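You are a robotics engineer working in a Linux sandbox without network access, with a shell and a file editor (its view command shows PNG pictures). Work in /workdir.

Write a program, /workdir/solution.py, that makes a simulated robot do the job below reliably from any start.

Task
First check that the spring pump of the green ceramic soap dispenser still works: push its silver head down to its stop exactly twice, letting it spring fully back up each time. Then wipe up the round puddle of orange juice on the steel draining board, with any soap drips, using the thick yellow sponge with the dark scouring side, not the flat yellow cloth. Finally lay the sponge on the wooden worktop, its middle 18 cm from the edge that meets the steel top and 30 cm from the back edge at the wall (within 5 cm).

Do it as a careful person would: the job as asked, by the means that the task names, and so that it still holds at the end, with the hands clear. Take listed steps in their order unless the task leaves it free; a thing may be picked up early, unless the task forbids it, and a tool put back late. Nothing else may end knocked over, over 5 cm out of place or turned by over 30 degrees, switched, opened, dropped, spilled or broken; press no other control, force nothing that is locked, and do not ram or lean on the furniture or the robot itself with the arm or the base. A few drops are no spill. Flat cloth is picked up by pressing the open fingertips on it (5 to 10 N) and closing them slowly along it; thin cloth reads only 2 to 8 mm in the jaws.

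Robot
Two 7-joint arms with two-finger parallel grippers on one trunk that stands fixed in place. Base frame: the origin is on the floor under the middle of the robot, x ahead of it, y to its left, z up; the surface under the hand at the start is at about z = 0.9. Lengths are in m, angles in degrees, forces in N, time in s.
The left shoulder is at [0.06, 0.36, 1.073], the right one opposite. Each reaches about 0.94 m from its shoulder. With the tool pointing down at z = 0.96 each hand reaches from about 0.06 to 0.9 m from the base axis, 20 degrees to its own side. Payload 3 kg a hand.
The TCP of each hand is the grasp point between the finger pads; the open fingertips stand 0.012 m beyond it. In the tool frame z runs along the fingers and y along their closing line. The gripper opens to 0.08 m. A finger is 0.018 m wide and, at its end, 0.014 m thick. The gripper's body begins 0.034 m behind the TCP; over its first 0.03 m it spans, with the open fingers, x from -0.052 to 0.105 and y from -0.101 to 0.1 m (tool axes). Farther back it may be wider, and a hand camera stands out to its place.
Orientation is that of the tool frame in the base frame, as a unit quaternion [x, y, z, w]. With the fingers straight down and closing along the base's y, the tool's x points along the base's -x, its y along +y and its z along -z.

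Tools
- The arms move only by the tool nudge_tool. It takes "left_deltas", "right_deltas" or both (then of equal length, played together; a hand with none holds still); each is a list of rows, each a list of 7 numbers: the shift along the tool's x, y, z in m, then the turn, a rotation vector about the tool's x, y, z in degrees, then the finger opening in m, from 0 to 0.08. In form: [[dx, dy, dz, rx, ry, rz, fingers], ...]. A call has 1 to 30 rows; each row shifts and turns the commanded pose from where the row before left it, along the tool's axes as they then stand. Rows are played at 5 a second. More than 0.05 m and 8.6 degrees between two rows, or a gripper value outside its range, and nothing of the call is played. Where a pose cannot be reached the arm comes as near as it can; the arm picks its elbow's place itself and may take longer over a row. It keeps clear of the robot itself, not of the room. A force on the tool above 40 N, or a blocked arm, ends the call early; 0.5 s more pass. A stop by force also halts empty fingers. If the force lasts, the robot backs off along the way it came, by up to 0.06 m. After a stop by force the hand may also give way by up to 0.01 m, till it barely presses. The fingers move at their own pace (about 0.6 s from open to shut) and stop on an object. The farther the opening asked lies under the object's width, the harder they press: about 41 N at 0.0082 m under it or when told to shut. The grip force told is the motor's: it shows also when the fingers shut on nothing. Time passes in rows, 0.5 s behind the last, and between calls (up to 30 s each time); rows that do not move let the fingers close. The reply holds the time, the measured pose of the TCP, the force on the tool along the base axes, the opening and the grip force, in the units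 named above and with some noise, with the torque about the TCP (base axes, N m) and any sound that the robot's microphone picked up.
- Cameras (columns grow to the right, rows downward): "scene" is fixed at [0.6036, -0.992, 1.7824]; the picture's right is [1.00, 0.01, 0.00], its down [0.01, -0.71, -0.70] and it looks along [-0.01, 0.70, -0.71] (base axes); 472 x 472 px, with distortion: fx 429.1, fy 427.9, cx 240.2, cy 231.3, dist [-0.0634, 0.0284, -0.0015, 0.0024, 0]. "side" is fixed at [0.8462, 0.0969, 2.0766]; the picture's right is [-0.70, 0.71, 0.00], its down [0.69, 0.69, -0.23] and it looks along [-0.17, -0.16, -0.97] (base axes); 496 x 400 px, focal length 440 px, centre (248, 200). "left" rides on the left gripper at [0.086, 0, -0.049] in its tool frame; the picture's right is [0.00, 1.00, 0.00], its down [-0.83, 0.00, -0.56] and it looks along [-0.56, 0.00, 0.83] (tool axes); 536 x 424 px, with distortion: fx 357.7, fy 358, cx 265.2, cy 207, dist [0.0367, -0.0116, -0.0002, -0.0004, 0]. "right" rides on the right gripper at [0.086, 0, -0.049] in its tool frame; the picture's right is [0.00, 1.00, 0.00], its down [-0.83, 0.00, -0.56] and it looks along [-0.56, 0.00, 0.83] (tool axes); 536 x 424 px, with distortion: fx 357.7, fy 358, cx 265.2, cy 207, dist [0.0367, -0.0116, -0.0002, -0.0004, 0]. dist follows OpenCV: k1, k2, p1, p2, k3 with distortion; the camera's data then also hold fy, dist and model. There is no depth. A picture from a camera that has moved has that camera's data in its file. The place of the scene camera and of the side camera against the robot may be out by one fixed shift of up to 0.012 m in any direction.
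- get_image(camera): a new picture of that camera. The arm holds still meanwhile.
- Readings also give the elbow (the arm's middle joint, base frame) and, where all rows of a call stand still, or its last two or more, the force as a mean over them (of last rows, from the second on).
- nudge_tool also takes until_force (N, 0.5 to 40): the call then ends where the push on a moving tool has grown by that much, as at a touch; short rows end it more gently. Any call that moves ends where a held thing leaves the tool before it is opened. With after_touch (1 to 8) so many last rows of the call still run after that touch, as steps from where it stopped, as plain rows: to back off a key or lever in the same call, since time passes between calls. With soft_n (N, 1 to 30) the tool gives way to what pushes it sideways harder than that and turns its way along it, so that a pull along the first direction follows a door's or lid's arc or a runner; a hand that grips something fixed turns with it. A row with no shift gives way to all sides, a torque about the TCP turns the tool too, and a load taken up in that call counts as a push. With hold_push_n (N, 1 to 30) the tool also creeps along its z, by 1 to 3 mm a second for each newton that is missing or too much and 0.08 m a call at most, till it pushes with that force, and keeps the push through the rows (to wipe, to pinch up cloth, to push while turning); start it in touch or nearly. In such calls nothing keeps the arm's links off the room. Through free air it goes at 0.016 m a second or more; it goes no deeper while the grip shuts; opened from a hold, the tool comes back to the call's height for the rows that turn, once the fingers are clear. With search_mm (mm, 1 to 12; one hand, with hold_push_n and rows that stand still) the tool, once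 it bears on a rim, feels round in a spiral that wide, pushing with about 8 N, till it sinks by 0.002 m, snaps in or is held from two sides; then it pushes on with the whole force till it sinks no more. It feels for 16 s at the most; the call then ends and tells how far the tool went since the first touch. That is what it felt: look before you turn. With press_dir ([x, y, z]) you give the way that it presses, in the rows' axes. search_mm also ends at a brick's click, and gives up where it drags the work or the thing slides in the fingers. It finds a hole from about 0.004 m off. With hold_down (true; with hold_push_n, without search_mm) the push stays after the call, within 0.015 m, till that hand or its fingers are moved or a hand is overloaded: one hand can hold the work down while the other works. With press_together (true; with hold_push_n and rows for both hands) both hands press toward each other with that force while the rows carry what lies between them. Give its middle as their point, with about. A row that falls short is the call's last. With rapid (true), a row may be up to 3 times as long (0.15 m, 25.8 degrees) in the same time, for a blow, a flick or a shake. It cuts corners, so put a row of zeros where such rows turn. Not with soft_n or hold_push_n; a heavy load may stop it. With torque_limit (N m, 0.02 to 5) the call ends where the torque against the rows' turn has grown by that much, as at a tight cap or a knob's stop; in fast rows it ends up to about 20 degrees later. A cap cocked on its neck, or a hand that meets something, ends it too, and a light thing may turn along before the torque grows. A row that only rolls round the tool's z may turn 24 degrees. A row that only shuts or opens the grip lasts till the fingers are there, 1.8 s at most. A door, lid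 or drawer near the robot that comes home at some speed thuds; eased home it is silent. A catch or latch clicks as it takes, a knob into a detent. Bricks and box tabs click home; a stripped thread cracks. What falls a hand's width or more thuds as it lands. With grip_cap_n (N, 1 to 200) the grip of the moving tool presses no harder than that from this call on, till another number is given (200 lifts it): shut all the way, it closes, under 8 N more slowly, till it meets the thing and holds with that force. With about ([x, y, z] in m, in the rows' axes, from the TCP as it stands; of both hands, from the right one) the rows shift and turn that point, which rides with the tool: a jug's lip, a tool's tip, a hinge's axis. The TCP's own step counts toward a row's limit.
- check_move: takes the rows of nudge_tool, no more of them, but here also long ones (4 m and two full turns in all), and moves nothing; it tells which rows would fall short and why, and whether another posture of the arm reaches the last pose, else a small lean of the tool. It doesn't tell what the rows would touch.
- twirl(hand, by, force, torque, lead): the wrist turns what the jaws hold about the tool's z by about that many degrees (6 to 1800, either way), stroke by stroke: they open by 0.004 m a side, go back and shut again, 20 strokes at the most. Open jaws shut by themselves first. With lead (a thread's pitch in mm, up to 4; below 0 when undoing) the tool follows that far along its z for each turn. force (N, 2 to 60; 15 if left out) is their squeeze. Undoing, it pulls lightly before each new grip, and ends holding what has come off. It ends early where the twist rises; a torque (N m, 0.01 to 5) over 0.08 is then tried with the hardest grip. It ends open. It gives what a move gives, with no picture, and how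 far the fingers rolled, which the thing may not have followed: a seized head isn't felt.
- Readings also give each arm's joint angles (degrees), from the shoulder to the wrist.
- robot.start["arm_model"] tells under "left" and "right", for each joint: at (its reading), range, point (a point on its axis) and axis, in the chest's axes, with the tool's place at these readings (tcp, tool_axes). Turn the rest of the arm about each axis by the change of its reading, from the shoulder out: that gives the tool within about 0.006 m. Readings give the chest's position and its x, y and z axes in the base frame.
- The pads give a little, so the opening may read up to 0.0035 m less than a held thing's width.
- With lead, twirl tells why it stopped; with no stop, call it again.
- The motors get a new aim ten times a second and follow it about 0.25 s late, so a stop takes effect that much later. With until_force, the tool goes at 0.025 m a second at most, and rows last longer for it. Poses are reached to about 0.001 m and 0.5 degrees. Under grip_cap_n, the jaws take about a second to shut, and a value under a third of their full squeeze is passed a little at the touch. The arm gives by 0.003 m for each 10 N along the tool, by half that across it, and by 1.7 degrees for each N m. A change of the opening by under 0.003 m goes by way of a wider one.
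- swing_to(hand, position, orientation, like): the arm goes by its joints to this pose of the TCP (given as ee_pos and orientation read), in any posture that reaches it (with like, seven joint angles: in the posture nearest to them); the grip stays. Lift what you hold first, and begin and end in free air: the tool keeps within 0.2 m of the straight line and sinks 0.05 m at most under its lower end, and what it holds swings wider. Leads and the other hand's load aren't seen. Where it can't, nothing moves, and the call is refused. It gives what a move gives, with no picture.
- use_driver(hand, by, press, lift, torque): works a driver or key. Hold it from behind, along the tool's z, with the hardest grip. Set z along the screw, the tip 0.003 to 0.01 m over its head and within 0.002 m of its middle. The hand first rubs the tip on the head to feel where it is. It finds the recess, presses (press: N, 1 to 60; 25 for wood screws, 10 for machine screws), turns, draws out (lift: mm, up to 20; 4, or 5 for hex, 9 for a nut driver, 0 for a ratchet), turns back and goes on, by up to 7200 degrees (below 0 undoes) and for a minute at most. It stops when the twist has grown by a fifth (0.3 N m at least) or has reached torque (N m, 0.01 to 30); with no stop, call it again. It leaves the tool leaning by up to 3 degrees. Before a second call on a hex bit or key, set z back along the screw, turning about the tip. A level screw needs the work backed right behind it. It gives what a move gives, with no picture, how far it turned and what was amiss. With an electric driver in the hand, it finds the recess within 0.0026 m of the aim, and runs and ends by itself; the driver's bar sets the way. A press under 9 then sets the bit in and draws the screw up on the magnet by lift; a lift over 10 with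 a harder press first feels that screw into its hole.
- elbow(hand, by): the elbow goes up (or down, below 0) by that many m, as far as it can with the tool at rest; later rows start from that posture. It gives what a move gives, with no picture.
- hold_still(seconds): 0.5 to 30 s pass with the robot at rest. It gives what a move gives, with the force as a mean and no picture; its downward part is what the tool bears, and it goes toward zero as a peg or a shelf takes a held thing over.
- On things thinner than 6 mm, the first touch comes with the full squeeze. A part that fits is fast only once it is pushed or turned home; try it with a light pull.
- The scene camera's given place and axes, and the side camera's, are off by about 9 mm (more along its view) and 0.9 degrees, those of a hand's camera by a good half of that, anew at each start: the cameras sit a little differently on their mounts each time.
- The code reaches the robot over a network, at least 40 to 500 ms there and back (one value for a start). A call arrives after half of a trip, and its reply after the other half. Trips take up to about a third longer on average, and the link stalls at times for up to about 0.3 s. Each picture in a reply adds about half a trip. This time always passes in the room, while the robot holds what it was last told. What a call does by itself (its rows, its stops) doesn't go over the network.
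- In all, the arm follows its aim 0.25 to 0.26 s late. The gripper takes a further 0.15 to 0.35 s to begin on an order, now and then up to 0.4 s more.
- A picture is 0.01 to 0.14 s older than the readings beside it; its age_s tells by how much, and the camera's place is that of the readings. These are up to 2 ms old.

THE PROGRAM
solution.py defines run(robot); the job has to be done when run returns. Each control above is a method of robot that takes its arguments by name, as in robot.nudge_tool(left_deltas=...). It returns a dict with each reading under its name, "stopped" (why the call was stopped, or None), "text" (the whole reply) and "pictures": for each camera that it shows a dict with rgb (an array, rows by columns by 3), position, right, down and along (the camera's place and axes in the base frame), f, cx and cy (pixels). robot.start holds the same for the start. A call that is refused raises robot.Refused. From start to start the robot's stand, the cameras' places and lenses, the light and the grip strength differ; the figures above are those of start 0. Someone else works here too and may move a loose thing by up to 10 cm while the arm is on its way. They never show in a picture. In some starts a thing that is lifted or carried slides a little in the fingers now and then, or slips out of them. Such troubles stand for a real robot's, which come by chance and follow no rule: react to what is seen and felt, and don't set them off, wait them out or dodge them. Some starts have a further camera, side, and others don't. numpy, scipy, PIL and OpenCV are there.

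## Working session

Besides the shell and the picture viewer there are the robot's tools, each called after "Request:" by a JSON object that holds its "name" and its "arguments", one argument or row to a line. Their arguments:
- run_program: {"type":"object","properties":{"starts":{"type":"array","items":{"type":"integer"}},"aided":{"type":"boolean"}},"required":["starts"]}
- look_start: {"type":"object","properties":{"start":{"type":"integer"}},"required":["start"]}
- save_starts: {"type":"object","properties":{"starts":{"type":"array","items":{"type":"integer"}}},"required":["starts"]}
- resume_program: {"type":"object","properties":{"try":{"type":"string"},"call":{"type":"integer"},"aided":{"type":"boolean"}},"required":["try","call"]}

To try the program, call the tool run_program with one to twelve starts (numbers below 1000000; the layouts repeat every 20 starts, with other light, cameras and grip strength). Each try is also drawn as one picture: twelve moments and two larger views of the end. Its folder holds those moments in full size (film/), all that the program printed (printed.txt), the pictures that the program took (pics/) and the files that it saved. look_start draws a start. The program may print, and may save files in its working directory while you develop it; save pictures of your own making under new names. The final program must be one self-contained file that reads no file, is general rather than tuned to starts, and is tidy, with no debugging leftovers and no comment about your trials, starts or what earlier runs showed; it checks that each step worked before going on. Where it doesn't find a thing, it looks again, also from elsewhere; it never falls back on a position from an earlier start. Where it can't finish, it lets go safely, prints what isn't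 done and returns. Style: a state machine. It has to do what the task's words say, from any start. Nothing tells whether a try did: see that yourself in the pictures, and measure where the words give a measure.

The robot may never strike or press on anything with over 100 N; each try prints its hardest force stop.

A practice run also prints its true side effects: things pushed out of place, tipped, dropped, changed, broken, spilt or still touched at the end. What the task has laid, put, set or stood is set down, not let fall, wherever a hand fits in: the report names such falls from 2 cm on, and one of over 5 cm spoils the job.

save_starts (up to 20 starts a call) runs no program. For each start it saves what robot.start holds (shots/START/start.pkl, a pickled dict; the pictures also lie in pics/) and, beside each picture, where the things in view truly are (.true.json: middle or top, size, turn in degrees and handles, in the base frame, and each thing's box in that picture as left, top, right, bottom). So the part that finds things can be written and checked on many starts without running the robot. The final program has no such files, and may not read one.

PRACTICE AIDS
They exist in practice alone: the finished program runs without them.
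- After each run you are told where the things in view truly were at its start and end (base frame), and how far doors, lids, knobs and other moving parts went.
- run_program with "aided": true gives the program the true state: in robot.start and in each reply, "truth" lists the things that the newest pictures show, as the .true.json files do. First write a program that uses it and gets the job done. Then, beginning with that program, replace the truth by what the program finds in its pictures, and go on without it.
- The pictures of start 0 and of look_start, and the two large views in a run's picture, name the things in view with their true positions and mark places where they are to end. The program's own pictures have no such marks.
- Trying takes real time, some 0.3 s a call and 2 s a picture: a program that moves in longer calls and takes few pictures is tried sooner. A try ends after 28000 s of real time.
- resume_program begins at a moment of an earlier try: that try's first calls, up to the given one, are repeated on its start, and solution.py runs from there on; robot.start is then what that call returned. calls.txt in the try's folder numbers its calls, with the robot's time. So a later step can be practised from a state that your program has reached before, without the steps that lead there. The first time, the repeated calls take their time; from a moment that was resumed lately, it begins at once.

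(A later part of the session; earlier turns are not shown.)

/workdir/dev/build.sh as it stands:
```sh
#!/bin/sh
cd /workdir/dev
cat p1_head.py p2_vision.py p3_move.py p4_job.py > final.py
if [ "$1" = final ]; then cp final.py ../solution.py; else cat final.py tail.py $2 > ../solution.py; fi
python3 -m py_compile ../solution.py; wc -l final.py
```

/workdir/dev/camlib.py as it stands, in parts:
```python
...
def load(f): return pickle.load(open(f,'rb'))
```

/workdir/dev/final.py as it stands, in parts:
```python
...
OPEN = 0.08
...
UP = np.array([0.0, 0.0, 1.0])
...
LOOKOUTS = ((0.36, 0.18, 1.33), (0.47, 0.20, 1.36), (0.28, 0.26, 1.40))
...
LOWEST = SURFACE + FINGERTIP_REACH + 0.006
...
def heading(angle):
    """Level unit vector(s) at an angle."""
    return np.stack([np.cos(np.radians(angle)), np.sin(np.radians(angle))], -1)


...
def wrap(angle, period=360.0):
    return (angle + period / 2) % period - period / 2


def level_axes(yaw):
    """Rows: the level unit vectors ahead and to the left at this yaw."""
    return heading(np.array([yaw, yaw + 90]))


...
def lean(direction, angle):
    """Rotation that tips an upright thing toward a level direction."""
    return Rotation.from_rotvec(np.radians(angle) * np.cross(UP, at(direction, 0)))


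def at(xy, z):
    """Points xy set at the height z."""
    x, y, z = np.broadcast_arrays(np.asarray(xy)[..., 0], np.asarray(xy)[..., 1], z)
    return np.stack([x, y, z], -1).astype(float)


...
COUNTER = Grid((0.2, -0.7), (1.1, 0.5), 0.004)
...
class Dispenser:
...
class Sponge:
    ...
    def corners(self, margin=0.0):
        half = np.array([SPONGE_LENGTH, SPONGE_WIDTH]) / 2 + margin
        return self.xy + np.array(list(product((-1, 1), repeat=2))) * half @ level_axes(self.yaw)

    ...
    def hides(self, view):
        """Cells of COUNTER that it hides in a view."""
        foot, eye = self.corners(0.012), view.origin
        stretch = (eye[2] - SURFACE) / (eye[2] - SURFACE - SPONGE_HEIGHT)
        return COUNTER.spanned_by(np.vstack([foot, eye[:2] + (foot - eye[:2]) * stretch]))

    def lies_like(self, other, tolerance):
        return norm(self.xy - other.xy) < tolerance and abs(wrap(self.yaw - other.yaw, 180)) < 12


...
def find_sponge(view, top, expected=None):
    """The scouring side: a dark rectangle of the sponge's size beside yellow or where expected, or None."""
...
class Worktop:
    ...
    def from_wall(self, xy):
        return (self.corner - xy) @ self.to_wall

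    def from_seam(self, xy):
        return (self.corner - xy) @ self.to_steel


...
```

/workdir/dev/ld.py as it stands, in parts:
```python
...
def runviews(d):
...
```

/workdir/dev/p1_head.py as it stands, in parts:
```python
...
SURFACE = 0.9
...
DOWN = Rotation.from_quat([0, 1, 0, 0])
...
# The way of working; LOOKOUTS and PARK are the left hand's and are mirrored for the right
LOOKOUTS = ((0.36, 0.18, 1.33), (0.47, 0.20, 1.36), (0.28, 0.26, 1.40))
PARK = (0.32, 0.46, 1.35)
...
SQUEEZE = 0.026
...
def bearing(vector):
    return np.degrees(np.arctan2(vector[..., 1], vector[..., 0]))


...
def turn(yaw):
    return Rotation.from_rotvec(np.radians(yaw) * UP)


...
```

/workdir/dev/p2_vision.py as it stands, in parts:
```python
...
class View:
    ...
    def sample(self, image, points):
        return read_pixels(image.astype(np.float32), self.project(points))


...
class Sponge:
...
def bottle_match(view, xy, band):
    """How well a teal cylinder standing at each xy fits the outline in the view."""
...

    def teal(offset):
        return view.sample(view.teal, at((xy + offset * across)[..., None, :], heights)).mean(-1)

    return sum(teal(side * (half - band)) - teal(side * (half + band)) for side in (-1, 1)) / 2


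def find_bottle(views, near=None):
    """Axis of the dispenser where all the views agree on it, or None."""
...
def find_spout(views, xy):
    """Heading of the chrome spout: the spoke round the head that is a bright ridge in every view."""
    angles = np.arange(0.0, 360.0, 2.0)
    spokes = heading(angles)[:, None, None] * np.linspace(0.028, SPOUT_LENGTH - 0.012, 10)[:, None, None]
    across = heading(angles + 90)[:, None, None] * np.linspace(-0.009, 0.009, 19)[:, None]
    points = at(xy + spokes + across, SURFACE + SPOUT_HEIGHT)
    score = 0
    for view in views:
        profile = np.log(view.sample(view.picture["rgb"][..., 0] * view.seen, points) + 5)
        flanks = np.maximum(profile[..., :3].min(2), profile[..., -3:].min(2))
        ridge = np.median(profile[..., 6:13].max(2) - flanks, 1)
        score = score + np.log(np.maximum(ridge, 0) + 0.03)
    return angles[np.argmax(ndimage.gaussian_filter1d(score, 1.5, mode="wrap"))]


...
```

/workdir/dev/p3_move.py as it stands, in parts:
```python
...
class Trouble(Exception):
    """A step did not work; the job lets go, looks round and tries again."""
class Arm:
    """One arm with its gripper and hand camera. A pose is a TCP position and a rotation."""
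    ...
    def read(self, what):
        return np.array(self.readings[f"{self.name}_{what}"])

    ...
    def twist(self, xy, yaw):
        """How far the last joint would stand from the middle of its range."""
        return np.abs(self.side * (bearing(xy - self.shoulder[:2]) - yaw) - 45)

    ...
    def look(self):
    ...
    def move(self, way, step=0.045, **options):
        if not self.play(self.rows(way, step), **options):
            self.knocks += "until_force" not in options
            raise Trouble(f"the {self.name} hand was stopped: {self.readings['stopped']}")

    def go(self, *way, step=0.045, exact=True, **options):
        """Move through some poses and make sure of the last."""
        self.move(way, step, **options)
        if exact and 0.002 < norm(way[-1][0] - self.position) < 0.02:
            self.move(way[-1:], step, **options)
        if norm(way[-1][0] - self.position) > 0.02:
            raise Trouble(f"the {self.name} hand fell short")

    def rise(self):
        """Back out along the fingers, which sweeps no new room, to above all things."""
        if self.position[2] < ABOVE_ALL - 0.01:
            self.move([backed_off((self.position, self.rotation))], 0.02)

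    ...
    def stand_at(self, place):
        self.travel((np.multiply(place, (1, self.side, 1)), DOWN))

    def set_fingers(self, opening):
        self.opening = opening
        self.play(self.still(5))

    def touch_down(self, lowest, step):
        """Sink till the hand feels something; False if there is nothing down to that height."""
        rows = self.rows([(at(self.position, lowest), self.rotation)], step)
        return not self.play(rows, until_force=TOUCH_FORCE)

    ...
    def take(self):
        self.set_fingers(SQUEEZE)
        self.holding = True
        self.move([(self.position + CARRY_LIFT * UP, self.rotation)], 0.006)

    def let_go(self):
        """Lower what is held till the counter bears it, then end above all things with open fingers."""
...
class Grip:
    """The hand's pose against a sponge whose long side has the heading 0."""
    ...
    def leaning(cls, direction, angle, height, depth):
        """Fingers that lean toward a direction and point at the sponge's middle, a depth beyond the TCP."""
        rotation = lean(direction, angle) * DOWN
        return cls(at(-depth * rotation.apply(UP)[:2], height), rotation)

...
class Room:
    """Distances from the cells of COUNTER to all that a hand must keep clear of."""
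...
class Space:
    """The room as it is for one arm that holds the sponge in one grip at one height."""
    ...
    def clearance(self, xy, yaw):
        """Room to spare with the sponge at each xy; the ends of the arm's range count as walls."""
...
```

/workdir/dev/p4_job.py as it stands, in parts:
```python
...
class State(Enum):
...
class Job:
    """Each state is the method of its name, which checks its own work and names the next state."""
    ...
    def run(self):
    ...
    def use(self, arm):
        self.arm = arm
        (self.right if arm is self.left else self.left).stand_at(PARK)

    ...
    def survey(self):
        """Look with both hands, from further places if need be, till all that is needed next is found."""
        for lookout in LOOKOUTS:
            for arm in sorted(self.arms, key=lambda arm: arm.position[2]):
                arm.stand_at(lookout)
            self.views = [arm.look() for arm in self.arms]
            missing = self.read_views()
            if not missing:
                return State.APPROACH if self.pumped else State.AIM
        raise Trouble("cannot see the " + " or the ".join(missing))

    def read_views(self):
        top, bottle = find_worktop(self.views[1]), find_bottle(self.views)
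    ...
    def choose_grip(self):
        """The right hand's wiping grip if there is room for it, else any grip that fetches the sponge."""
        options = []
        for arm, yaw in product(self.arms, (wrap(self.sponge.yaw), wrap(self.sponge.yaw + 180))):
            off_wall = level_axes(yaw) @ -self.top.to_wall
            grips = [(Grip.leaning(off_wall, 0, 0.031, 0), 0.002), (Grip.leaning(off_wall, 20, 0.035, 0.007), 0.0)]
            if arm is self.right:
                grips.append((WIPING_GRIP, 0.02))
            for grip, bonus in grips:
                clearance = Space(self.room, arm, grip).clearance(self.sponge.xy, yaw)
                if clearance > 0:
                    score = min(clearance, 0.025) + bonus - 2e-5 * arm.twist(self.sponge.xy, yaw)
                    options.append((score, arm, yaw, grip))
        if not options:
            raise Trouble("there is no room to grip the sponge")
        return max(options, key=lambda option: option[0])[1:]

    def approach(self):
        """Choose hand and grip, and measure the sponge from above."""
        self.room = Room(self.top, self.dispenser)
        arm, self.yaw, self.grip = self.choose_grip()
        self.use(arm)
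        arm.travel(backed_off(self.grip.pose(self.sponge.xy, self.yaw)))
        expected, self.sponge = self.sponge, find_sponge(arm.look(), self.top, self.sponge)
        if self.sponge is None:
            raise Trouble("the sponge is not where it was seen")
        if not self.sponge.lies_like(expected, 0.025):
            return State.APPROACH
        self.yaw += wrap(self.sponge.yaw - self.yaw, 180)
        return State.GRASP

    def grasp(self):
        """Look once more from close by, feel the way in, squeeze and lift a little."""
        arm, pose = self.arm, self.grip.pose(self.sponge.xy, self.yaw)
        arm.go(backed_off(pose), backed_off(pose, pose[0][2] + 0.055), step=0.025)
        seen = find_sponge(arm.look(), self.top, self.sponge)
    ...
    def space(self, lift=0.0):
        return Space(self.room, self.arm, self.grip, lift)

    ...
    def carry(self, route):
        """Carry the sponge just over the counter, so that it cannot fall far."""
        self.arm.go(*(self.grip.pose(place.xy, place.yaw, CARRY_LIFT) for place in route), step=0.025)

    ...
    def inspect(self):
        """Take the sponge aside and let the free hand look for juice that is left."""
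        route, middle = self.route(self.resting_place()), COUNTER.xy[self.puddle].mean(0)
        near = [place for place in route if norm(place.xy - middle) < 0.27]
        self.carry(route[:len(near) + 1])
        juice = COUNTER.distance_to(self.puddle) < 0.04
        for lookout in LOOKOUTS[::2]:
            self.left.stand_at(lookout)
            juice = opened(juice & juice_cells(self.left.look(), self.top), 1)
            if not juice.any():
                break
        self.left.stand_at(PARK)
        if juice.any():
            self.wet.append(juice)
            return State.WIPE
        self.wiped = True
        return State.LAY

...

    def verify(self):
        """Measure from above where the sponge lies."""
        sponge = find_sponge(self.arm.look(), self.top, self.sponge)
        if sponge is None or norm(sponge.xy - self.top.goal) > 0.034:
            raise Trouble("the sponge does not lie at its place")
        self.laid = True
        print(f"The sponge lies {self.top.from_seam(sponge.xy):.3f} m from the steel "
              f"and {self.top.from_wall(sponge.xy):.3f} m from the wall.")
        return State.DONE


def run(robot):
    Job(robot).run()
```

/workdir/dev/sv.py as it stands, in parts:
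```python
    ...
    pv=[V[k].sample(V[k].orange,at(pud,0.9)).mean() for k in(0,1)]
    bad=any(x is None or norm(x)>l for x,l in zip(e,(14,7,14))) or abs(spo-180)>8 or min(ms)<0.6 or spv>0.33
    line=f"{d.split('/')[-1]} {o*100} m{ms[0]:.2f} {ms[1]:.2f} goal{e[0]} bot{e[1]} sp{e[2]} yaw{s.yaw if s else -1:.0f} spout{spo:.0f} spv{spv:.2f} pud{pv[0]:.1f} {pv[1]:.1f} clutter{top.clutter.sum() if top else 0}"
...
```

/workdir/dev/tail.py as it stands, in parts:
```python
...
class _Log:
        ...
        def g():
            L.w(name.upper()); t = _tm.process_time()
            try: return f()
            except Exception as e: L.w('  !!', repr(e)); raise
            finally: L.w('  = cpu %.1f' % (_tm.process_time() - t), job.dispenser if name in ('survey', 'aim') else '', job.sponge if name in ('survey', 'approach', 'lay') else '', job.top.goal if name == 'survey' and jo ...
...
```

View /workdir/view/a.png

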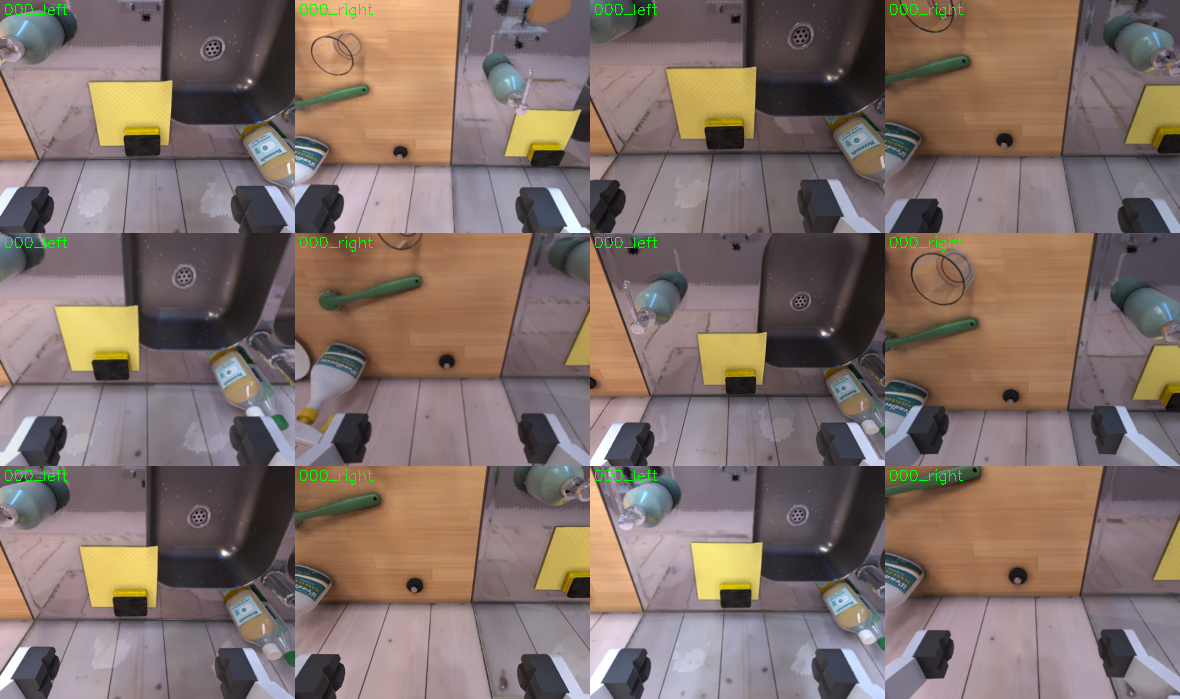

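```bash
cd /workdir/dev; python3 - <<'E'
def rep(a,b):
    global p
    assert p.count(a)==1,(p.count(a),a)
    p=p.replace(a,b)
p=open('p2_vision.py').read()
rep("""    def teal(offset):
        return view.sample(view.teal, at((xy + offset * across)[..., None, :], heights)).mean(-1)

    return sum(teal(side * (half - band)) - teal(side * (half + band)) for side in (-1, 1)) / 2
""","""    def shows(mask, offset):
        return view.sample(mask, at((xy + offset * across)[..., None, :], heights))

    edges = [shows(view.teal, side * (half - band)) * shows(view.seen & ~view.teal, side * (half + band))
             for side in (-1, 1)]
    return np.mean(edges, (0, -1))
""")
rep("""        profile = np.log(view.sample(view.picture["rgb"][..., 0] * view.seen, points) + 5)
        flanks = np.maximum(profile[..., :3].min(2), profile[..., -3:].min(2))
        ridge = np.median(profile[..., 6:13].max(2) - flanks, 1)
        score = score + np.log(np.maximum(ridge, 0) + 0.03)
""","""        profile = np.log(view.sample(view.picture["rgb"][..., 0], points) + 5)
        flanks = np.maximum(profile[..., :3].min(2), profile[..., -3:].min(2))
        seen = view.sample(view.seen, points).min(2) > 0.5
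        ridge = np.median(np.where(seen, profile[..., 6:13].max(2) - flanks, 0.1), 1)
        score = score + np.log(np.maximum(ridge, 0) + 0.03)
""")
open('p2_vision.py','w').write(p)
E
sh build.sh dev; sed -i 's/bad=any(x is None or norm(x)>l for x,l in zip(e,(14,7,14))) or abs(spo-180)>8 or/bad=any(x is not None and norm(x)>l for x,l in zip(e,(15,9,17))) or (spo>=0 and abs(spo-180)>8) or/' sv.py; python3 sv.py | cut -c1-90; grep -c botNone /tmp/sv.txt
cat > ts.py <<'E'
from ld import *
np.set_printoptions(precision=0,suppress=True)
for d in sorted(glob.glob('/workdir/runs/00[678]_start*')):
    V=list(runviews(d)); sp=[T for n,h,v,T in V if 'scouring sponge' in T][0]['scouring sponge']['centre'][:2]
    ax=np.array(sp)-[0.857,0.203]+[0.595,0.02]
    S=[V[0][2],V[1][2]]; b=find_bottle(S); c=find_bottle([V[2][2]],b)
    P=[find_bottle([V[k][2]],c) for k in(3,4)]
    sc=[bottle_match(V[k][2],ax[None],0.012)[0] for k in range(5)]
    print(d[-9:],(b-ax)*1000,(c-ax)*1000,[None if q is None else ((q-ax)*1000).round().tolist() for q in P],find_spout(S,b),find_spout(S+[V[2][2]],c),np.array(sc)*100)
E
python3 ts.py
```

```text
994 final.py
1 [-5. -5.] m0.87 0.77 goal[ 1. -1.] bot[3. 1.] sp[ 8. -1.] yaw90 spout264 spv0.23 pud0.0 
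6 [0. 0.] m0.93 0.90 goal[ 0. -2.] bot[4. 5.] sp[-1.  0.] yaw90 spout190 spv0.25 pud0.0 0.
12 [-5. -5.] m0.72 0.75 goal[-6.  0.] bot[ 3. 11.] sp[8. 2.] yaw91 spout256 spv0.24 pud0.0
13 [-5.  0.] m0.90 0.88 goal[6. 2.] bot[ 8. 11.] sp[-1. -4.] yaw90 spout192 spv0.23 pud0.0
100 [0. 0.] m0.85 0.90 goal[-8. -2.] bot[-2.  1.] sp[3. 3.] yaw91 spout160 spv0.21 pud1.0 
103 [0. 0.] m0.83 0.94 goal[-4.  2.] bot[-3. -2.] sp[7. 3.] yaw90 spout146 spv0.21 pud1.0 
107 [-5. -5.] m0.88 0.89 goal[ 6. -8.] bot[ 4. -4.] sp[-2.  4.] yaw93 spout164 spv0.26 pud
109 [0. 0.] m0.89 0.95 goal[ 8. -2.] bot[ 4. -5.] sp[ 9. -3.] yaw92 spout152 spv0.24 pud0.
110 [-5. -5.] m0.85 0.88 goal[-2. -4.] bot[1. 0.] sp[13. -4.] yaw90 spout220 spv0.22 pud0.
112 [-5. -5.] m0.86 0.89 goal[ 6. -4.] bot[-1. -9.] sp[-2. -7.] yaw90 spout180 spv0.22 pud
114 [-5. -5.] m0.84 0.94 goal[-2. -4.] bot[ 0. -4.] sp[1. 0.] yaw90 spout164 spv0.23 pud0.
116 [-5. -5.] m0.81 0.95 goal[-2. -4.] bot[3. 4.] sp[7. 3.] yaw91 spout218 spv0.23 pud0.0 
119 [-5.  0.] m0.88 0.94 goal[-6. -2.] bot[-4. -8.] sp[-1. -5.] yaw90 spout136 spv0.22 pud
121 [-5. -5.] m0.87 0.90 goal[-3.  3.] bot[ 0. -2.] sp[2. 1.] yaw90 spout148 spv0.24 pud0.
124 [-5. -5.] m0.84 0.87 goal[-10.   4.] bot[ 2. 11.] sp[ 0. -2.] yaw91 spout190 spv0.23 p
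127 [-5. -5.] m0.85 0.93 goal[-6. -4.] bot[2. 5.] sp[10.  2.] yaw90 spout194 spv0.25 pud0.
130 [-5. -5.] m0.86 0.88 goal[-2.  0.] bot[1. 2.] sp[1. 3.] yaw93 spout258 spv0.22 pud0.0 
134 [-5. -5.] m0.81 0.91 goal[ 2. -8.] bot[ 1. -6.] sp[-1. -3.] yaw90 spout164 spv0.23 pud
138 [-5. -5.] m0.84 0.92 goal[-2.  0.] bot[1. 1.] sp[ 2. -2.] yaw93 spout156 spv0.23 pud0.
139 [-5.  0.] m0.90 0.93 goal[-6.  2.] bot[-11.  -2.] sp[ 3. -6.] yaw92 spout0 spv0.22 pud
140 [0. 0.] m0.85 0.82 goal[-4.  5.] bot[0. 2.] sp[9. 6.] yaw92 spout154 spv0.25 pud1.0 0.
142 [-5.  0.] m0.89 0.95 goal[-14.  -6.] bot[-4. -3.] sp[ 0. -3.] yaw92 spout180 spv0.23 p
144 [-5. -5.] m0.89 0.77 goal[2. 0.] bot[-1. -1.] sp[4. 1.] yaw90 spout168 spv0.24 pud0.0 
146 [0. 0.] m0.79 0.77 goal[-8. -2.] bot[4. 8.] sp[ 8. -2.] yaw94 spout0 spv0.24 pud0.0 0.
147 [-5. -5.] m0.89 0.87 goal[-2.  4.] bot[0. 3.] sp[12. -0.] yaw91 spout192 spv0.23 pud0.
152 [-5. -5.] m0.85 0.90 goal[-6.  0.] bot[1. 6.] sp[12.  2.] yaw90 spout192 spv0.23 pud0.
154 [-5. -5.] m0.88 0.85 goal[-6.  0.] bot[ 2. 13.] sp[ 7. -1.] yaw91 spout136 spv0.22 pud
157 [-5.  0.] m0.92 0.94 goal[ 6. -2.] bot[ 3. -1.] sp[8. 1.] yaw92 spout156 spv0.24 pud0.
80 [  2.   0.   1.  19. 298.  -1.] [  6.   4.   6.  23. 954. 166.] [  15.   14.   16.   29
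26
6_start11 [ 2. -1.] [ 4. -1.] [[3.0, -1.0], [4.0, -1.0]] 184.0 184.0 [100. 100. 100. 100. 100.]
6_start12 [1. 3.] [-1. -1.] [[-1.0, -1.0], [-1.0, 0.0]] 186.0 182.0 [100.  95. 100. 100. 100.]
6_start13 [-5. -2.] [-1. -1.] [[-1.0, -1.0], [-1.0, -1.0]] 172.0 180.0 [100. 100. 100. 100.  90.]
6_start14 [0. 0.] [-1. -1.] [[0.0, -1.0], [0.0, -1.0]] 182.0 180.0 [100. 100. 100. 100. 100.]
start1021 [ 4. -1.] [1. 1.] [[1.0, 0.0], [0.0, 1.0]] 182.0 184.0 [100. 100. 100. 100. 100.]
7_start15 [ 4. -5.] [ 1. -2.] [[1.0, -2.0], [2.0, -2.0]] 178.0 182.0 [100. 100. 100. 100. 100.]
7_start16 [-2.  0.] [-1. -1.] [[-1.0, -1.0], [-1.0, -1.0]] 184.0 182.0 [100. 100. 100.  90.  90.]
7_start17 [0. 0.] [0. 0.] [[0.0, 0.0], [0.0, 0.0]] 182.0 182.0 [100. 100. 100. 100. 100.]
7_start18 [-4. -3.] [0. 0.] [[0.0, 0.0], [0.0, 0.0]] 180.0 184.0 [100. 100. 100. 100. 100.]
7_start19 [-3. -1.] [0. 0.] [[1.0, 1.0], [1.0, 1.0]] 180.0 182.0 [100. 100. 100. 100. 100.]
start2342 [ 0. -1.] [ 0. -2.] [[1.0, -1.0], [1.0, -1.0]] 174.0 182.0 [100. 100. 100. 100. 100.]
tart50763 [0. 2.] [1. 0.] [[1.0, 1.0], [1.0, 0.0]] 182.0 180.0 [100. 100. 100. 100. 100.]
start1021 [ 4. -1.] [1. 1.] [[0.0, 0.0], [1.0, 1.0]] 182.0 184.0 [100. 100. 100. 100. 100.]
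8_start16 [-2.  0.] [-1. -1.] [[-1.0, -1.0], [-1.0, 0.0]] 184.0 182.0 [100. 100. 100.  90. 100.]
tart31415 [-1. -4.] [-1.  0.] [[-1.0, 0.0], [0.0, 0.0]] 178.0 184.0 [100. 100. 100. 100. 100.]
start4094 [ 6. -2.] [ 1. -1.] [[0.0, -1.0], [1.0, -1.0]] 184.0 184.0 [100. 100. 100. 100. 100.]
_start777 [ 0. -2.] [ 0. -1.] [[1.0, -1.0], [1.0, -1.0]] 180.0 182.0 [100. 100. 100. 100. 100.]
tart88888 [ 0. -4.] [ 0. -1.] [[0.0, -1.0], [0.0, -1.0]] 178.0 182.0 [ 90. 100. 100. 100. 100.]
```

```bash
cd /workdir/dev; python3 - <<'E'
def rep(a,b):
    global p
    assert p.count(a)==1,(p.count(a),a)
    p=p.replace(a,b)
p=open('p1_head.py').read()
rep("LOOKOUTS = ((0.36, 0.18, 1.33), (0.47, 0.20, 1.36), (0.28, 0.26, 1.40))","LOOKOUTS = ((0.36, 0.18, 1.33), (0.28, 0.26, 1.40), (0.32, 0.17, 1.43))")
open('p1_head.py','w').write(p)
p=open('p4_job.py').read()
rep("LOOKOUTS[::2]","LOOKOUTS[:2]")
open('p4_job.py','w').write(p)
E
sh build.sh dev
cat > fake.py <<'E'
"""Kinematic stand-in for the robot: real survey pictures, synthetic sponge; tests the planner and the state machine."""
import sys; sys.path.insert(0,'/workdir/dev')
exec(open('/workdir/dev/ld.py').read())
import io,contextlib,copy
np.set_printoptions(precision=3,suppress=True)
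_fs=find_sponge; _fw=find_worktop; _fb=find_bottle; _fsp=find_spout; _jc=juice_cells; _fp=find_puddle
class Fake:
    class Refused(Exception): pass
    def __init__(s,sponge,bottle,slip=None,rng=None):
        s.sp=sponge; s.b=bottle; s.slip=slip; s.rng=rng; s.rows=0; s.held=None; s.trace=[]; s.calls=0
        s.P={'left':np.array([0.45,0.25,1.33]),'right':np.array([0.45,-0.2,1.33])}; s.R={h:DOWN for h in s.P}; s.g={h:0.08 for h in s.P}; s.F={h:0 for h in s.P}
        s.start=s.rd(None)
    def rd(s,stopped):
        r={'stopped':stopped}
        for h in s.P: r.update({h+'_ee_pos':s.P[h].copy(),h+'_orientation':s.R[h].as_quat(),h+'_finger_gap':s.g[h],h+'_gripper_force':13 if s.held and s.held[0]==h else 0,h+'_mean force':[0,0,s.F[h]]})
        return r
    def nudge_tool(s,**k):
        s.calls+=1
        h='left' if 'left_deltas' in k else 'right'; s.F[h]=0
        for row in k[h+'_deltas']:
            assert norm(row[:3])<=0.05 and norm(row[3:6])<=8.6
            s.P[h]=s.P[h]+s.R[h].apply(row[:3]); s.R[h]=s.R[h]*Rotation.from_rotvec(np.radians(row[3:6]))
            if row[6]!=s.g[h]:
                s.g[h]=row[6]
                if row[6]==SQUEEZE and norm(s.P[h][:2]-s.sp.xy)<0.03:
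                    s.held=(h,s.R[h].inv().apply(at(s.sp.xy,SURFACE)-s.P[h]),s.R[h].inv()*turn(s.sp.yaw))
                elif s.held and s.held[0]==h: s.held=None
            if s.g[h]==0 and s.P[h][2]<1.0743 and norm(s.P[h][:2]-s.b)<0.012:
                if 'until_force' in k: s.P[h][2]=1.0743; return s.rd('touch')
                s.F[h]=8
                if s.P[h][2]<=1.058: s.P[h][2]=1.058; s.F[h]=20
            if s.held and s.held[0]==h:
                c=s.P[h]+s.R[h].apply(s.held[1]); s.sp=Sponge(c[:2],bearing((s.R[h]*s.held[2]).apply([1,0,0])))
                s.rows+=1; s.trace.append((h,*s.sp.xy,s.sp.yaw,'hold_push_n' in k))
                if 'hold_push_n' in k: s.F[h]=5
                if 'until_force' in k and c[2]<SURFACE: s.P[h][2]+=SURFACE-c[2]; return s.rd('touch')
                if s.slip is not None and s.rows==s.slip:
                    s.held=None; s.sp=Sponge(s.sp.xy+s.rng.normal(0,0.003,2),s.sp.yaw+s.rng.normal(0,5)); s.dropped=s.sp; return s.rd('left the tool')
        return s.rd(None)
def world(d):
    V=list(runviews(d)); S=[V[0][2],V[1][2]]; top=_fw(S[1]); b=_fb(S); b=_fb([V[2][2]],b)
    sp=_fs(S[0],top); top.clutter&=~sp.hides(S[1])
    return dict(S=S,top=top,b=b,spout=_fsp(S+[V[2][2]],b),sp=sp,pud=_fp(S,top))
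def simulate(W,sponge=None,bottle=None,spout=None,slip=None,seed=0):
    G=globals(); f=Fake(sponge or W['sp'],W['b'] if bottle is None else bottle,slip,np.random.default_rng(seed))
    G['find_worktop']=lambda v:copy.deepcopy(W['top']); G['find_bottle']=lambda v,near=None:f.b; G['find_spout']=lambda v,b:W['spout'] if spout is None else spout
    G['find_sponge']=lambda v,t,e=None:Sponge(f.sp.xy.copy(),f.sp.yaw%180); G['find_puddle']=lambda v,t:W['pud'].copy(); G['juice_cells']=lambda v,t:np.zeros(W['pud'].shape,bool)
    Arm.look=lambda a:W['S'][a.name=='right']
    o=io.StringIO(); job=Job(f)
    with contextlib.redirect_stdout(o): job.run()
    return f,job,o.getvalue().strip().split('\n')
def brief(L):
    return '; '.join('%s x%d'%(k[:70],n) for k,n in Counter(L).items() if not k.startswith('The sponge lies'))
E
cat > f1.py <<'E'
exec(open('/workdir/dev/fake.py').read())
from multiprocessing import Pool
W={s:world('/workdir/runs/'+s) for s in('007_start50763','008_start777','008_start4094')}
def one(a):
    s,k=a; f,job,L=simulate(W[s],slip=k,seed=k); d=getattr(f,'dropped',None)
    return s,k,d,f.trace[k-1],f.calls,L
jobs=[]
for s in W:
    t=time.time(); f,job,L=simulate(W[s]); print(s,f.rows,f.calls,L,time.time()-t)
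    jobs+=[(s,k) for k in range(6,f.rows,9)]
with Pool() as P:
    n=0
    for s,k,d,tr,c,L in P.imap(one,jobs):
        n+=1
        if L[-1]!='Done.' or len(L)>3: print(s[-5:],k,tr[0],tr[-1],d.xy,round(d.yaw),c,brief(L))
print(n)
E
nproc; time python3 f1.py 2>&1 | cut -c1-260
```

```text
994 final.py
2
007_start50763 323 68 ['The sponge lies 0.160 m from the steel and 0.300 m from the wall.', 'Done.'] 8.393738985061646
008_start777 354 68 ['The sponge lies 0.164 m from the steel and 0.300 m from the wall.', 'Done.'] 6.409092903137207
008_start4094 349 69 ['The sponge lies 0.164 m from the steel and 0.300 m from the wall.', 'Done.'] 6.664307594299316
50763 321 right False [ 0.64  -0.261] 83 71 LAY: the sponge is not in the fingers x1; APPROACH: there is no room to grip the sponge x10; Not done: laying the sponge on the worktop x1
rt777 6 left False [0.817 0.202] 77 35 GRASP: the sponge is not in the fingers x1; APPROACH: there is no room to grip the sponge x11; Not done: wiping the draining board; laying the sponge on the worktop x1
t4094 6 left False [0.829 0.157] 77 36 GRASP: the sponge is not in the fingers x1; APPROACH: there is no room to grip the sponge x11; Not done: wiping the draining board; laying the sponge on the worktop x1
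114
real	7m10.469s
user	13m21.666s
sys	0m17.602s
```

```bash
cd /workdir/dev; cat > f2.py <<'E'
exec(open('/workdir/dev/fake.py').read())
np.set_printoptions(precision=0,suppress=True,linewidth=200)
for s in('007_start50763','008_start4094'):
    W=world('/workdir/runs/'+s); f=Fake(W['sp'],W['b']); job=Job(f); top=W['top']; room=Room(top,Dispenser(W['b'],180)); print(s,top.from_wall(W['sp'].xy)*1000)
    for ang,h,dp in((20,0.035,0.007),(26,0.037,0.007)):
        T=[]
        for dw in(0.11,0.093,0.085,0.075,0.065):
            xy=top.corner-dw*top.to_wall+0.303*top.to_steel; row=[]
            for y in(60,75,82,90,98,105,120):
                row.append(max(Space(room,job.left,Grip.leaning(level_axes(yy)@-top.to_wall,ang,h,dp)).clearance(xy,yy) for yy in(y,y-180))*1000)
            T.append(row)
        print(ang);print(np.array(T))
E
python3 f2.py
```

```text
007_start50763 83.00000000000063
20
[[ 33.  33.  36.  41.  35.  33.  29.]
 [ 16.  16.  19.  24.  18.  16.  12.]
 [  8.   8.  11.  16.  10.   8.   4.]
 [ -2.  -2.   1.   6.   0.  -2.  -6.]
 [-12. -12.  -9.  -4. -10. -12. -16.]]
26
[[40. 42. 44. 49. 44. 41. 38.]
 [23. 25. 27. 32. 27. 24. 21.]
 [15. 17. 19. 24. 19. 16. 13.]
 [ 5.  7.  9. 14.  9.  6.  3.]
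 [-5. -3. -1.  4. -1. -4. -7.]]
008_start4094 76.50000000000057
20
[[ 33.  33.  36.  41.  35.  33.  29.]
 [ 16.  16.  19.  24.  18.  16.  12.]
 [  8.   8.  11.  16.  10.   8.   4.]
 [ -2.  -2.   1.   6.   0.  -2.  -6.]
 [-12. -12.  -9.  -4. -10. -12. -16.]]
26
[[40. 42. 44. 49. 44. 41. 38.]
 [23. 25. 27. 32. 27. 24. 21.]
 [15. 17. 19. 24. 19. 16. 13.]
 [ 5.  7.  9. 14.  9.  6.  3.]
 [-5. -3. -1.  4. -1. -4. -7.]]
```

```bash
cd /workdir/dev; python3 - <<'E'
def rep(a,b):
    global p
    assert p.count(a)==1,(p.count(a),a)
    p=p.replace(a,b)
p=open('p4_job.py').read()
rep("""            if not missing:
                return State.APPROACH if self.pumped else State.AIM
""","""            if not missing:
                if not self.pumped:
                    return State.AIM
                return State.VERIFY if self.wiped and self.at_goal() else State.APPROACH
""")
rep("""                if clearance > 0:
                    score = min(clearance, 0.025) + bonus - 2e-5 * arm.twist(self.sponge.xy, yaw)
                    options.append((score, arm, yaw, grip))
        if not options:
            raise Trouble("there is no room to grip the sponge")
        return max(options, key=lambda option: option[0])[1:]
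""","""                score = min(clearance, 0.025) + bonus * (clearance > 0.004) - 2e-5 * arm.twist(self.sponge.xy, yaw)
                options.append((score, arm, yaw, grip))
        score, *choice = max(options, key=lambda option: option[0])
        if score < -0.025:
            raise Trouble("there is no room to grip the sponge")
        return choice
""")
rep("""        if not self.sponge.lies_like(expected, 0.025):
            return State.APPROACH
        self.yaw += wrap(self.sponge.yaw - self.yaw, 180)
        return State.GRASP
""","""        self.yaw += wrap(self.sponge.yaw - self.yaw, 180)
        if self.sponge.lies_like(expected, 0.025) and self.space().clearance(self.sponge.xy, self.yaw) > -0.004:
            return State.GRASP
        if self.sponge.lies_like(expected, 0.003):
            raise Trouble("there is no room to grip the sponge")
        return State.APPROACH
""")
rep("""    def verify(self):
        \"\"\"Measure from above where the sponge lies.\"\"\"
        sponge = find_sponge(self.arm.look(), self.top, self.sponge)
        if sponge is None or norm(sponge.xy - self.top.goal) > 0.034:
            raise Trouble("the sponge does not lie at its place")
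        self.laid = True
        print(f"The sponge lies {self.top.from_seam(sponge.xy):.3f} m from the steel "
              f"and {self.top.from_wall(sponge.xy):.3f} m from the wall.")
""","""    def at_goal(self):
        return self.sponge is not None and norm(self.sponge.xy - self.top.goal) < 0.034

    def verify(self):
        \"\"\"Measure from above where the sponge lies.\"\"\"
        self.sponge = find_sponge(self.right.look(), self.top, self.sponge)
        if not self.at_goal():
            raise Trouble("the sponge does not lie at its place")
        self.laid = True
        print(f"The sponge lies {self.top.from_seam(self.sponge.xy):.3f} m from the steel "
              f"and {self.top.from_wall(self.sponge.xy):.3f} m from the wall.")
""")
open('p4_job.py','w').write(p)
E
sh build.sh dev
cat > f3.py <<'E'
exec(open('/workdir/dev/fake.py').read())
from multiprocessing import Pool
W={s:world('/workdir/runs/'+s) for s in('007_start50763','008_start777','008_start4094')}
rng=np.random.default_rng(1); jobs=[]
for s in W:
    w=W[s]; top=w['top']; s0=top.corner-0.093*top.to_wall+0.303*top.to_steel
    n=0
    while n<14:
        d=heading(rng.uniform(0,360))*rng.uniform(0.04,0.1); sp=Sponge(s0+d,90+rng.uniform(-30,30))
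        if top.from_wall(sp.corners()).min()<0.03 or top.from_seam(sp.xy)<-0.34: continue
        jobs.append((s,'sp',d,dict(sponge=sp))); n+=1
    n=0
    while n<16:
        d=heading(rng.uniform(0,360))*rng.uniform(0.04,0.1); b=w['b']+d
        if top.from_seam(b)>-0.05 or norm(COUNTER.xy[w['pud']]-b,axis=1).min()<0.04: continue
        jobs.append((s,'bot',d,dict(bottle=b,spout=180+rng.uniform(-20,20)))); n+=1
def one(a):
    f,job,L=simulate(W[a[0]],**a[3]); return a,f.calls,L
with Pool() as P:
    n=0
    for a,c,L in P.imap(one,jobs):
        n+=1
        if L[-1]!='Done.' or len(L)>2: print(a[0][-5:],a[1],a[2],round(a[3]['spout'] if 'spout' in a[3] else a[3]['sponge'].yaw),c,brief(L),flush=True)
print(n)
E
export OMP_NUM_THREADS=1 OPENBLAS_NUM_THREADS=1; time timeout 570 python3 f3.py 2>&1 | cut -c1-230
```

```text
1001 final.py
90
real	3m48.196s
user	7m10.615s
sys	0m9.505s
```

```bash
cd /workdir/dev; cat >> tail.py <<'E'
    if _FINAL_LOOK:
        for a in job.arms: a.stand_at(LOOKOUTS[0])
        for a in job.arms: a.look()
_FINAL_LOOK = True
E
cat > mkx.py <<'E'
import sys,pickle
sc=dict(a.split('=') for a in sys.argv[1:])
K={tuple(pickle.load(open(f'/workdir/shots/{s}/start.pkl','rb'))['left_ee_pos']):v for s,v in sc.items()}
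open('/workdir/dev/x.py','w').write('\n_SC=%r\n'%{tuple(map(float,k)):v for k,v in K.items()}+open('/workdir/dev/xbody.py').read())
E
cat > xbody.py <<'E'
def _experiment(job, L):
    p0=np.array(L.start['left_ee_pos']); name=_SC[min(_SC,key=lambda k:norm(p0-k))]; print('scenario',name)
    kind,*par=name.split(':'); fired=[]
    raw=L.nudge_tool
    cur={'state':None,'rows':0}
    for st in State:
        if st is State.DONE: continue
        def mk(n):
            f=getattr(job,n)
            def g():
                if cur['state']!=n: cur['rows']=0
                cur['state']=n; before(n); return f()
            return g
        setattr(job,st.name.lower(),mk(st.name.lower()))
    def before(n):
        if fired: return
        if kind=='movesponge' and n=='approach':
            fired.append(1); stale=job.sponge; L.w('## moving sponge')
            job.approach(); job.grasp(); s=job.grip.sponge(job.arm); d=np.array(list(map(float,par)))
            job.carry([Sponge(s.xy+d[:2],s.yaw+d[2])]); job.arm.let_go(); job.arm.stand_at(LOOKOUTS[0]); job.sponge=stale; job.supported=None; L.w('## done')
        if kind=='movebottle' and n=='aim':
            fired.append(1); L.w('## moving bottle'); a=job.right; job.use(a); d=np.array(list(map(float,par))); b=job.dispenser.xy
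            a.go((at(b,1.115),DOWN)); b=find_bottle([a.look()],b); a.go((at(b,1.05),DOWN),step=0.01); a.set_fingers(0.015)
            a.move([(a.position+0.006*UP,DOWN)],0.002); a.move([(a.position+at(d[:2],0),turn(d[2])*DOWN)],0.005); a.touch_down(1.04,0.001); a.set_fingers(OPEN); a.rise(); a.stand_at(LOOKOUTS[0]); L.w('## done')
        if kind in('slide','tilt') and n=='wipe':
            fired.append(1); L.w('## sliding'); a=job.arm; P,R=a.position,a.rotation; a.look(); y=job.grip.sponge(a).yaw
            a.touch_down(LOWEST,0.002); a.holding=False; a.set_fingers(OPEN)
            if kind=='slide': a.move([(a.position+at(heading(y)*float(par[0]),float(par[1])),R)],0.004)
            else: a.move([(a.position,lean(heading(y),float(par[0]))*R)],0.004)
            a.take(); a.move([(P,R)],0.004); a.look(); L.w('## done')
    def nudge(**k):
        a=job.arm
        if kind=='slip' and not fired and cur['state']==par[0] and a.holding:
            key=a.name+'_deltas'; left=int(par[1])-cur['rows']; cur['rows']+=len(k[key])
            if left<=len(k[key]):
                fired.append(1); L.w('## slipping'); k[key]=k[key][:max(left,1)]; r=raw(**k)
                raw(**{key:[[0]*6+[OPEN]]*5}); R=Rotation.from_quat(r[a.name+'_orientation'])
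                up=(SURFACE+0.07-r[a.name+'_ee_pos'][2])/4
                raw(**{key:[[0,0,-up,0,0,0,OPEN]]*4}); r=dict(raw(**{key:[[0]*6+[SQUEEZE]]*5})); r['stopped']='left the tool'; L.w('## done'); return r
        return raw(**k)
    L.nudge_tool=nudge
E
python3 mkx.py 100=slip:hand_over:22 101=slip:wipe:150 102=slip:lay:8 103=movesponge:-0.06:-0.07:25 104=movebottle:0.05:-0.03:15 105=slide:0.012:0.004 106=tilt:15; sh build.sh dev x.py; for s in 100 101 102 103 104 105 106; do grep -h "^$s " /tmp/sv.txt | cut -c1-16; done
```

```text
1001 final.py
100 [0. 0.] m0.8
101 [-5. -5.] m0
102 [-5.  0.] m0
103 [0. 0.] m0.8
104 [-5. -5.] m0
105 [-5.  0.] m0
106 [0. 0.] m0.7
```

Request:
{"name": "run_program", "arguments": {
  "starts": [100,101,102,103,104,105,106],
  "aided": true
}}

```text
start 100: the program ran to its end; ended at 233 s after 112 calls; force stops 0; side effects: none; picture: runs/012_start100/film.png
truly, at the start (base frame, m): soap pump middle [0.58, 0.02, 1.053], slid to -0.0 (shut 0.0, open 0.016); scouring sponge middle [0.857, 0.203, 0.924]; narrow wooden worktop top [0.62, -0.43, 0.9], turned -90.0 degrees; soap dispenser middle [0.595, 0.02, 0.96], turned -90.0 degrees; tumbler middle [0.52, -0.36, 0.946], turned -90.0 degrees; tap spout middle [0.748, 0.548, 1.173], turned to 35.1 degrees (shut 35.0, open -45.0); sink plug middle [0.875, -0.275, 0.915], turned -90.0 degrees
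truly, at the end (base frame, m): soap pump middle [0.58, 0.02, 1.053], slid to -0.0 (shut 0.0, open 0.016); scouring sponge middle [0.639, -0.262, 0.921]; narrow wooden worktop top [0.62, -0.43, 0.9], turned -90.0 degrees
truly, parts that move: soap pump slides from 0 (shut) to 16 (open) mm: -0 at the start, -0 to 16 on the way, -0 at the end; tap spout turns from 35 (shut) to -45 (open) degrees: 35.1 at the start, 35.1 to 35.1 on the way, 35.1 at the end
scenario slip:hand_over:22
HAND_OVER: the sponge is not in the fingers
The sponge lies 0.168 m from the steel and 0.297 m from the wall.
Done.

start 101: the program ran to its end; ended at 299 s after 131 calls; force stops 1, the hardest at 40 N; side effects: none; picture: runs/012_start101/film.png
truly, at the start (base frame, m): soap pump middle [0.53, -0.03, 1.053], slid to -0.0 (shut 0.0, open 0.016); scouring sponge middle [0.807, 0.153, 0.924]; narrow wooden worktop top [0.57, -0.48, 0.9], turned -90.0 degrees; soap dispenser middle [0.545, -0.03, 0.96], turned -90.0 degrees; tumbler middle [0.47, -0.41, 0.946], turned -90.0 degrees; tap spout middle [0.698, 0.498, 1.173], turned to 35.1 degrees (shut 35.0, open -45.0); sponge cloth middle [0.747, 0.129, 0.899]; dish brush middle [0.61, -0.51, 0.92], turned -78.0 degrees; sink plug middle [0.825, -0.325, 0.915], turned -90.0 degrees
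truly, at the end (base frame, m): soap pump middle [0.53, -0.03, 1.053], slid to -0.0 (shut 0.0, open 0.016); scouring sponge middle [0.6, -0.313, 0.921]; narrow wooden worktop top [0.57, -0.48, 0.9], turned -90.0 degrees; soap dispenser middle [0.545, -0.03, 0.96], turned -90.0 degrees
truly, parts that move: soap pump slides from 0 (shut) to 16 (open) mm: -0 at the start, -0 to 16 on the way, -0 at the end; tap spout turns from 35 (shut) to -45 (open) degrees: 35.1 at the start, 35.1 to 35.1 on the way, 35.1 at the end; tap lever turns from 0 (shut) to 32 (open) degrees: 0 at the start, 0 to 0 on the way, 0 at the end
scenario slip:wipe:150
PUSH: the right hand pressed too hard
WIPE: the sponge is not in the fingers
The sponge lies 0.166 m from the steel and 0.303 m from the wall.
Done.

start 102: the program ran to its end; ended at 257 s after 124 calls; force stops 0; side effects: none; picture: runs/012_start102/film.png
truly, at the start (base frame, m): soap pump middle [0.53, 0.02, 1.053], slid to -0.0 (shut 0.0, open 0.016); scouring sponge middle [0.807, 0.203, 0.924]; narrow wooden worktop top [0.57, -0.43, 0.9], turned -90.0 degrees; tap spout middle [0.698, 0.548, 1.173], turned to 35.1 degrees (shut 35.0, open -45.0); glass cleaner spray trigger middle [0.818, -0.528, 1.125], turned to -0.0 degrees (shut 0.0, open 20.0); bottle cap middle [0.814, 0.513, 1.07], turned -43.0 degrees; soap dispenser middle [0.545, 0.02, 0.96], turned -90.0 degrees; sponge cloth middle [0.747, 0.179, 0.899]; tumbler middle [0.47, -0.36, 0.946], turned -90.0 degrees; dish brush middle [0.61, -0.46, 0.92], turned -78.0 degrees; glass cleaner spray middle [0.8, -0.56, 1.035], turned -120.0 degrees; dish soap bottle middle [0.814, 0.513, 0.987], turned -43.0 degrees
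truly, at the end (base frame, m): soap pump middle [0.53, 0.02, 1.053], slid to -0.0 (shut 0.0, open 0.016); scouring sponge middle [0.599, -0.266, 0.921]; narrow wooden worktop top [0.57, -0.43, 0.9], turned -90.0 degrees; tumbler middle [0.47, -0.36, 0.946], turned -90.0 degrees
truly, parts that move: soap pump slides from 0 (shut) to 16 (open) mm: -0 at the start, -0 to 16 on the way, -0 at the end; tap spout turns from 35 (shut) to -45 (open) degrees: 35.1 at the start, 35.1 to 35.1 on the way, 35.1 at the end; glass cleaner spray trigger turns from 0 (shut) to 20 (open) degrees: -0 at the start, -0 to -0 on the way, -0 at the end
scenario slip:lay:8
GRASP: the left hand was stopped: stopped in row 3 (left hand): the held thing left the tool; the commanded pose is now the measured one
LAY: the sponge is not in the fingers
The sponge lies 0.167 m from the steel and 0.300 m from the wall.
Done.

start 103: the program ran to its end; ended at 262 s after 110 calls; force stops 0; side effects: none; picture: runs/012_start103/film.png
truly, at the start (base frame, m): soap pump middle [0.58, 0.02, 1.053], slid to -0.0 (shut 0.0, open 0.016); scouring sponge middle [0.857, 0.203, 0.924]; narrow wooden worktop top [0.62, -0.43, 0.9], turned -90.0 degrees; tumbler middle [0.52, -0.36, 0.946], turned -90.0 degrees; soap dispenser middle [0.595, 0.02, 0.96], turned -90.0 degrees
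truly, at the end (base frame, m): soap pump middle [0.58, 0.02, 1.053], slid to -0.0 (shut 0.0, open 0.016); scouring sponge middle [0.646, -0.258, 0.921]; narrow wooden worktop top [0.62, -0.43, 0.9], turned -90.0 degrees
truly, parts that move: soap pump slides from 0 (shut) to 16 (open) mm: -0 at the start, -0 to 16 on the way, -0 at the end; tap spout turns from 35 (shut) to -45 (open) degrees: 35.1 at the start, 35.1 to 35.1 on the way, 35.1 at the end; glass cleaner spray trigger turns from 0 (shut) to 20 (open) degrees: -0 at the start, -0 to -0 on the way, -0 at the end
scenario movesponge:-0.06:-0.07:25
The sponge lies 0.163 m from the steel and 0.299 m from the wall.
Done.

start 104: the program ran to its end; ended at 241 s after 111 calls; force stops 0; side effects: soap pump was pushed out of place; picture: runs/012_start104/film.png
truly, at the start (base frame, m): soap pump middle [0.53, -0.03, 1.053], slid to -0.0 (shut 0.0, open 0.016); scouring sponge middle [0.807, 0.153, 0.924]; narrow wooden worktop top [0.57, -0.48, 0.9], turned -90.0 degrees; soap dispenser middle [0.545, -0.03, 0.96], turned -90.0 degrees; tumbler middle [0.47, -0.41, 0.946], turned -90.0 degrees
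truly, at the end (base frame, m): soap pump middle [0.582, -0.065, 1.053], slid to -0.0 (shut 0.0, open 0.016); scouring sponge middle [0.599, -0.312, 0.921]; narrow wooden worktop top [0.57, -0.48, 0.9], turned -90.0 degrees
truly, parts that move: soap pump slides from 0 (shut) to 16 (open) mm: -0 at the start, -0 to 16 on the way, -0 at the end; tap spout turns from 35 (shut) to -45 (open) degrees: 35.1 at the start, 35.1 to 35.1 on the way, 35.1 at the end; tap lever turns from 0 (shut) to 32 (open) degrees: 0 at the start, 0 to 0 on the way, 0 at the end; tap mixer knob turns from 0 (shut) to 60 (open) degrees: 0 at the start, 0 to 0 on the way, 0 at the end
scenario movebottle:0.05:-0.03:15
AIM: the dispenser is not where it was seen
The sponge lies 0.165 m from the steel and 0.299 m from the wall.
Done.

start 105: the program ran to its end; ended at 219 s after 98 calls; force stops 0; side effects: none; picture: runs/012_start105/film.png
truly, at the start (base frame, m): soap pump middle [0.53, 0.02, 1.053], slid to -0.0 (shut 0.0, open 0.016); scouring sponge middle [0.807, 0.203, 0.924]; narrow wooden worktop top [0.57, -0.43, 0.9], turned -90.0 degrees; soap dispenser middle [0.545, 0.02, 0.96], turned -90.0 degrees; tumbler middle [0.47, -0.36, 0.946], turned -90.0 degrees
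truly, at the end (base frame, m): soap pump middle [0.53, 0.02, 1.053], slid to -0.0 (shut 0.0, open 0.016); scouring sponge middle [0.598, -0.251, 0.921]; narrow wooden worktop top [0.57, -0.43, 0.9], turned -90.0 degrees
truly, parts that move: soap pump slides from 0 (shut) to 16 (open) mm: -0 at the start, -0 to 16 on the way, -0 at the end; tap spout turns from 35 (shut) to -45 (open) degrees: 35.1 at the start, 35.1 to 35.1 on the way, 35.1 at the end; glass cleaner spray trigger turns from 0 (shut) to 20 (open) degrees: -0 at the start, -0 to -0 on the way, -0 at the end
scenario slide:0.012:0.004
The sponge lies 0.153 m from the steel and 0.299 m from the wall.
Done.

start 106: the program ran to its end; ended at 205 s after 100 calls; force stops 0; side effects: none; picture: runs/012_start106/film.png
truly, at the start (base frame, m): soap pump middle [0.58, 0.02, 1.053], slid to -0.0 (shut 0.0, open 0.016); scouring sponge middle [0.857, 0.203, 0.924]; narrow wooden worktop top [0.62, -0.43, 0.9], turned -90.0 degrees; soap dispenser middle [0.595, 0.02, 0.96], turned -90.0 degrees; tumbler middle [0.52, -0.36, 0.946], turned -90.0 degrees
truly, at the end (base frame, m): soap pump middle [0.58, 0.02, 1.053], slid to -0.0 (shut 0.0, open 0.016); scouring sponge middle [0.642, -0.272, 0.921]; narrow wooden worktop top [0.62, -0.43, 0.9], turned -90.0 degrees
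truly, parts that move: soap pump slides from 0 (shut) to 16 (open) mm: -0 at the start, -0 to 16 on the way, -0 at the end; tap spout turns from 35 (shut) to -45 (open) degrees: 35.1 at the start, 35.1 to 35.1 on the way, 35.1 at the end
scenario tilt:15
The sponge lies 0.173 m from the steel and 0.300 m from the wall.
Done.
```

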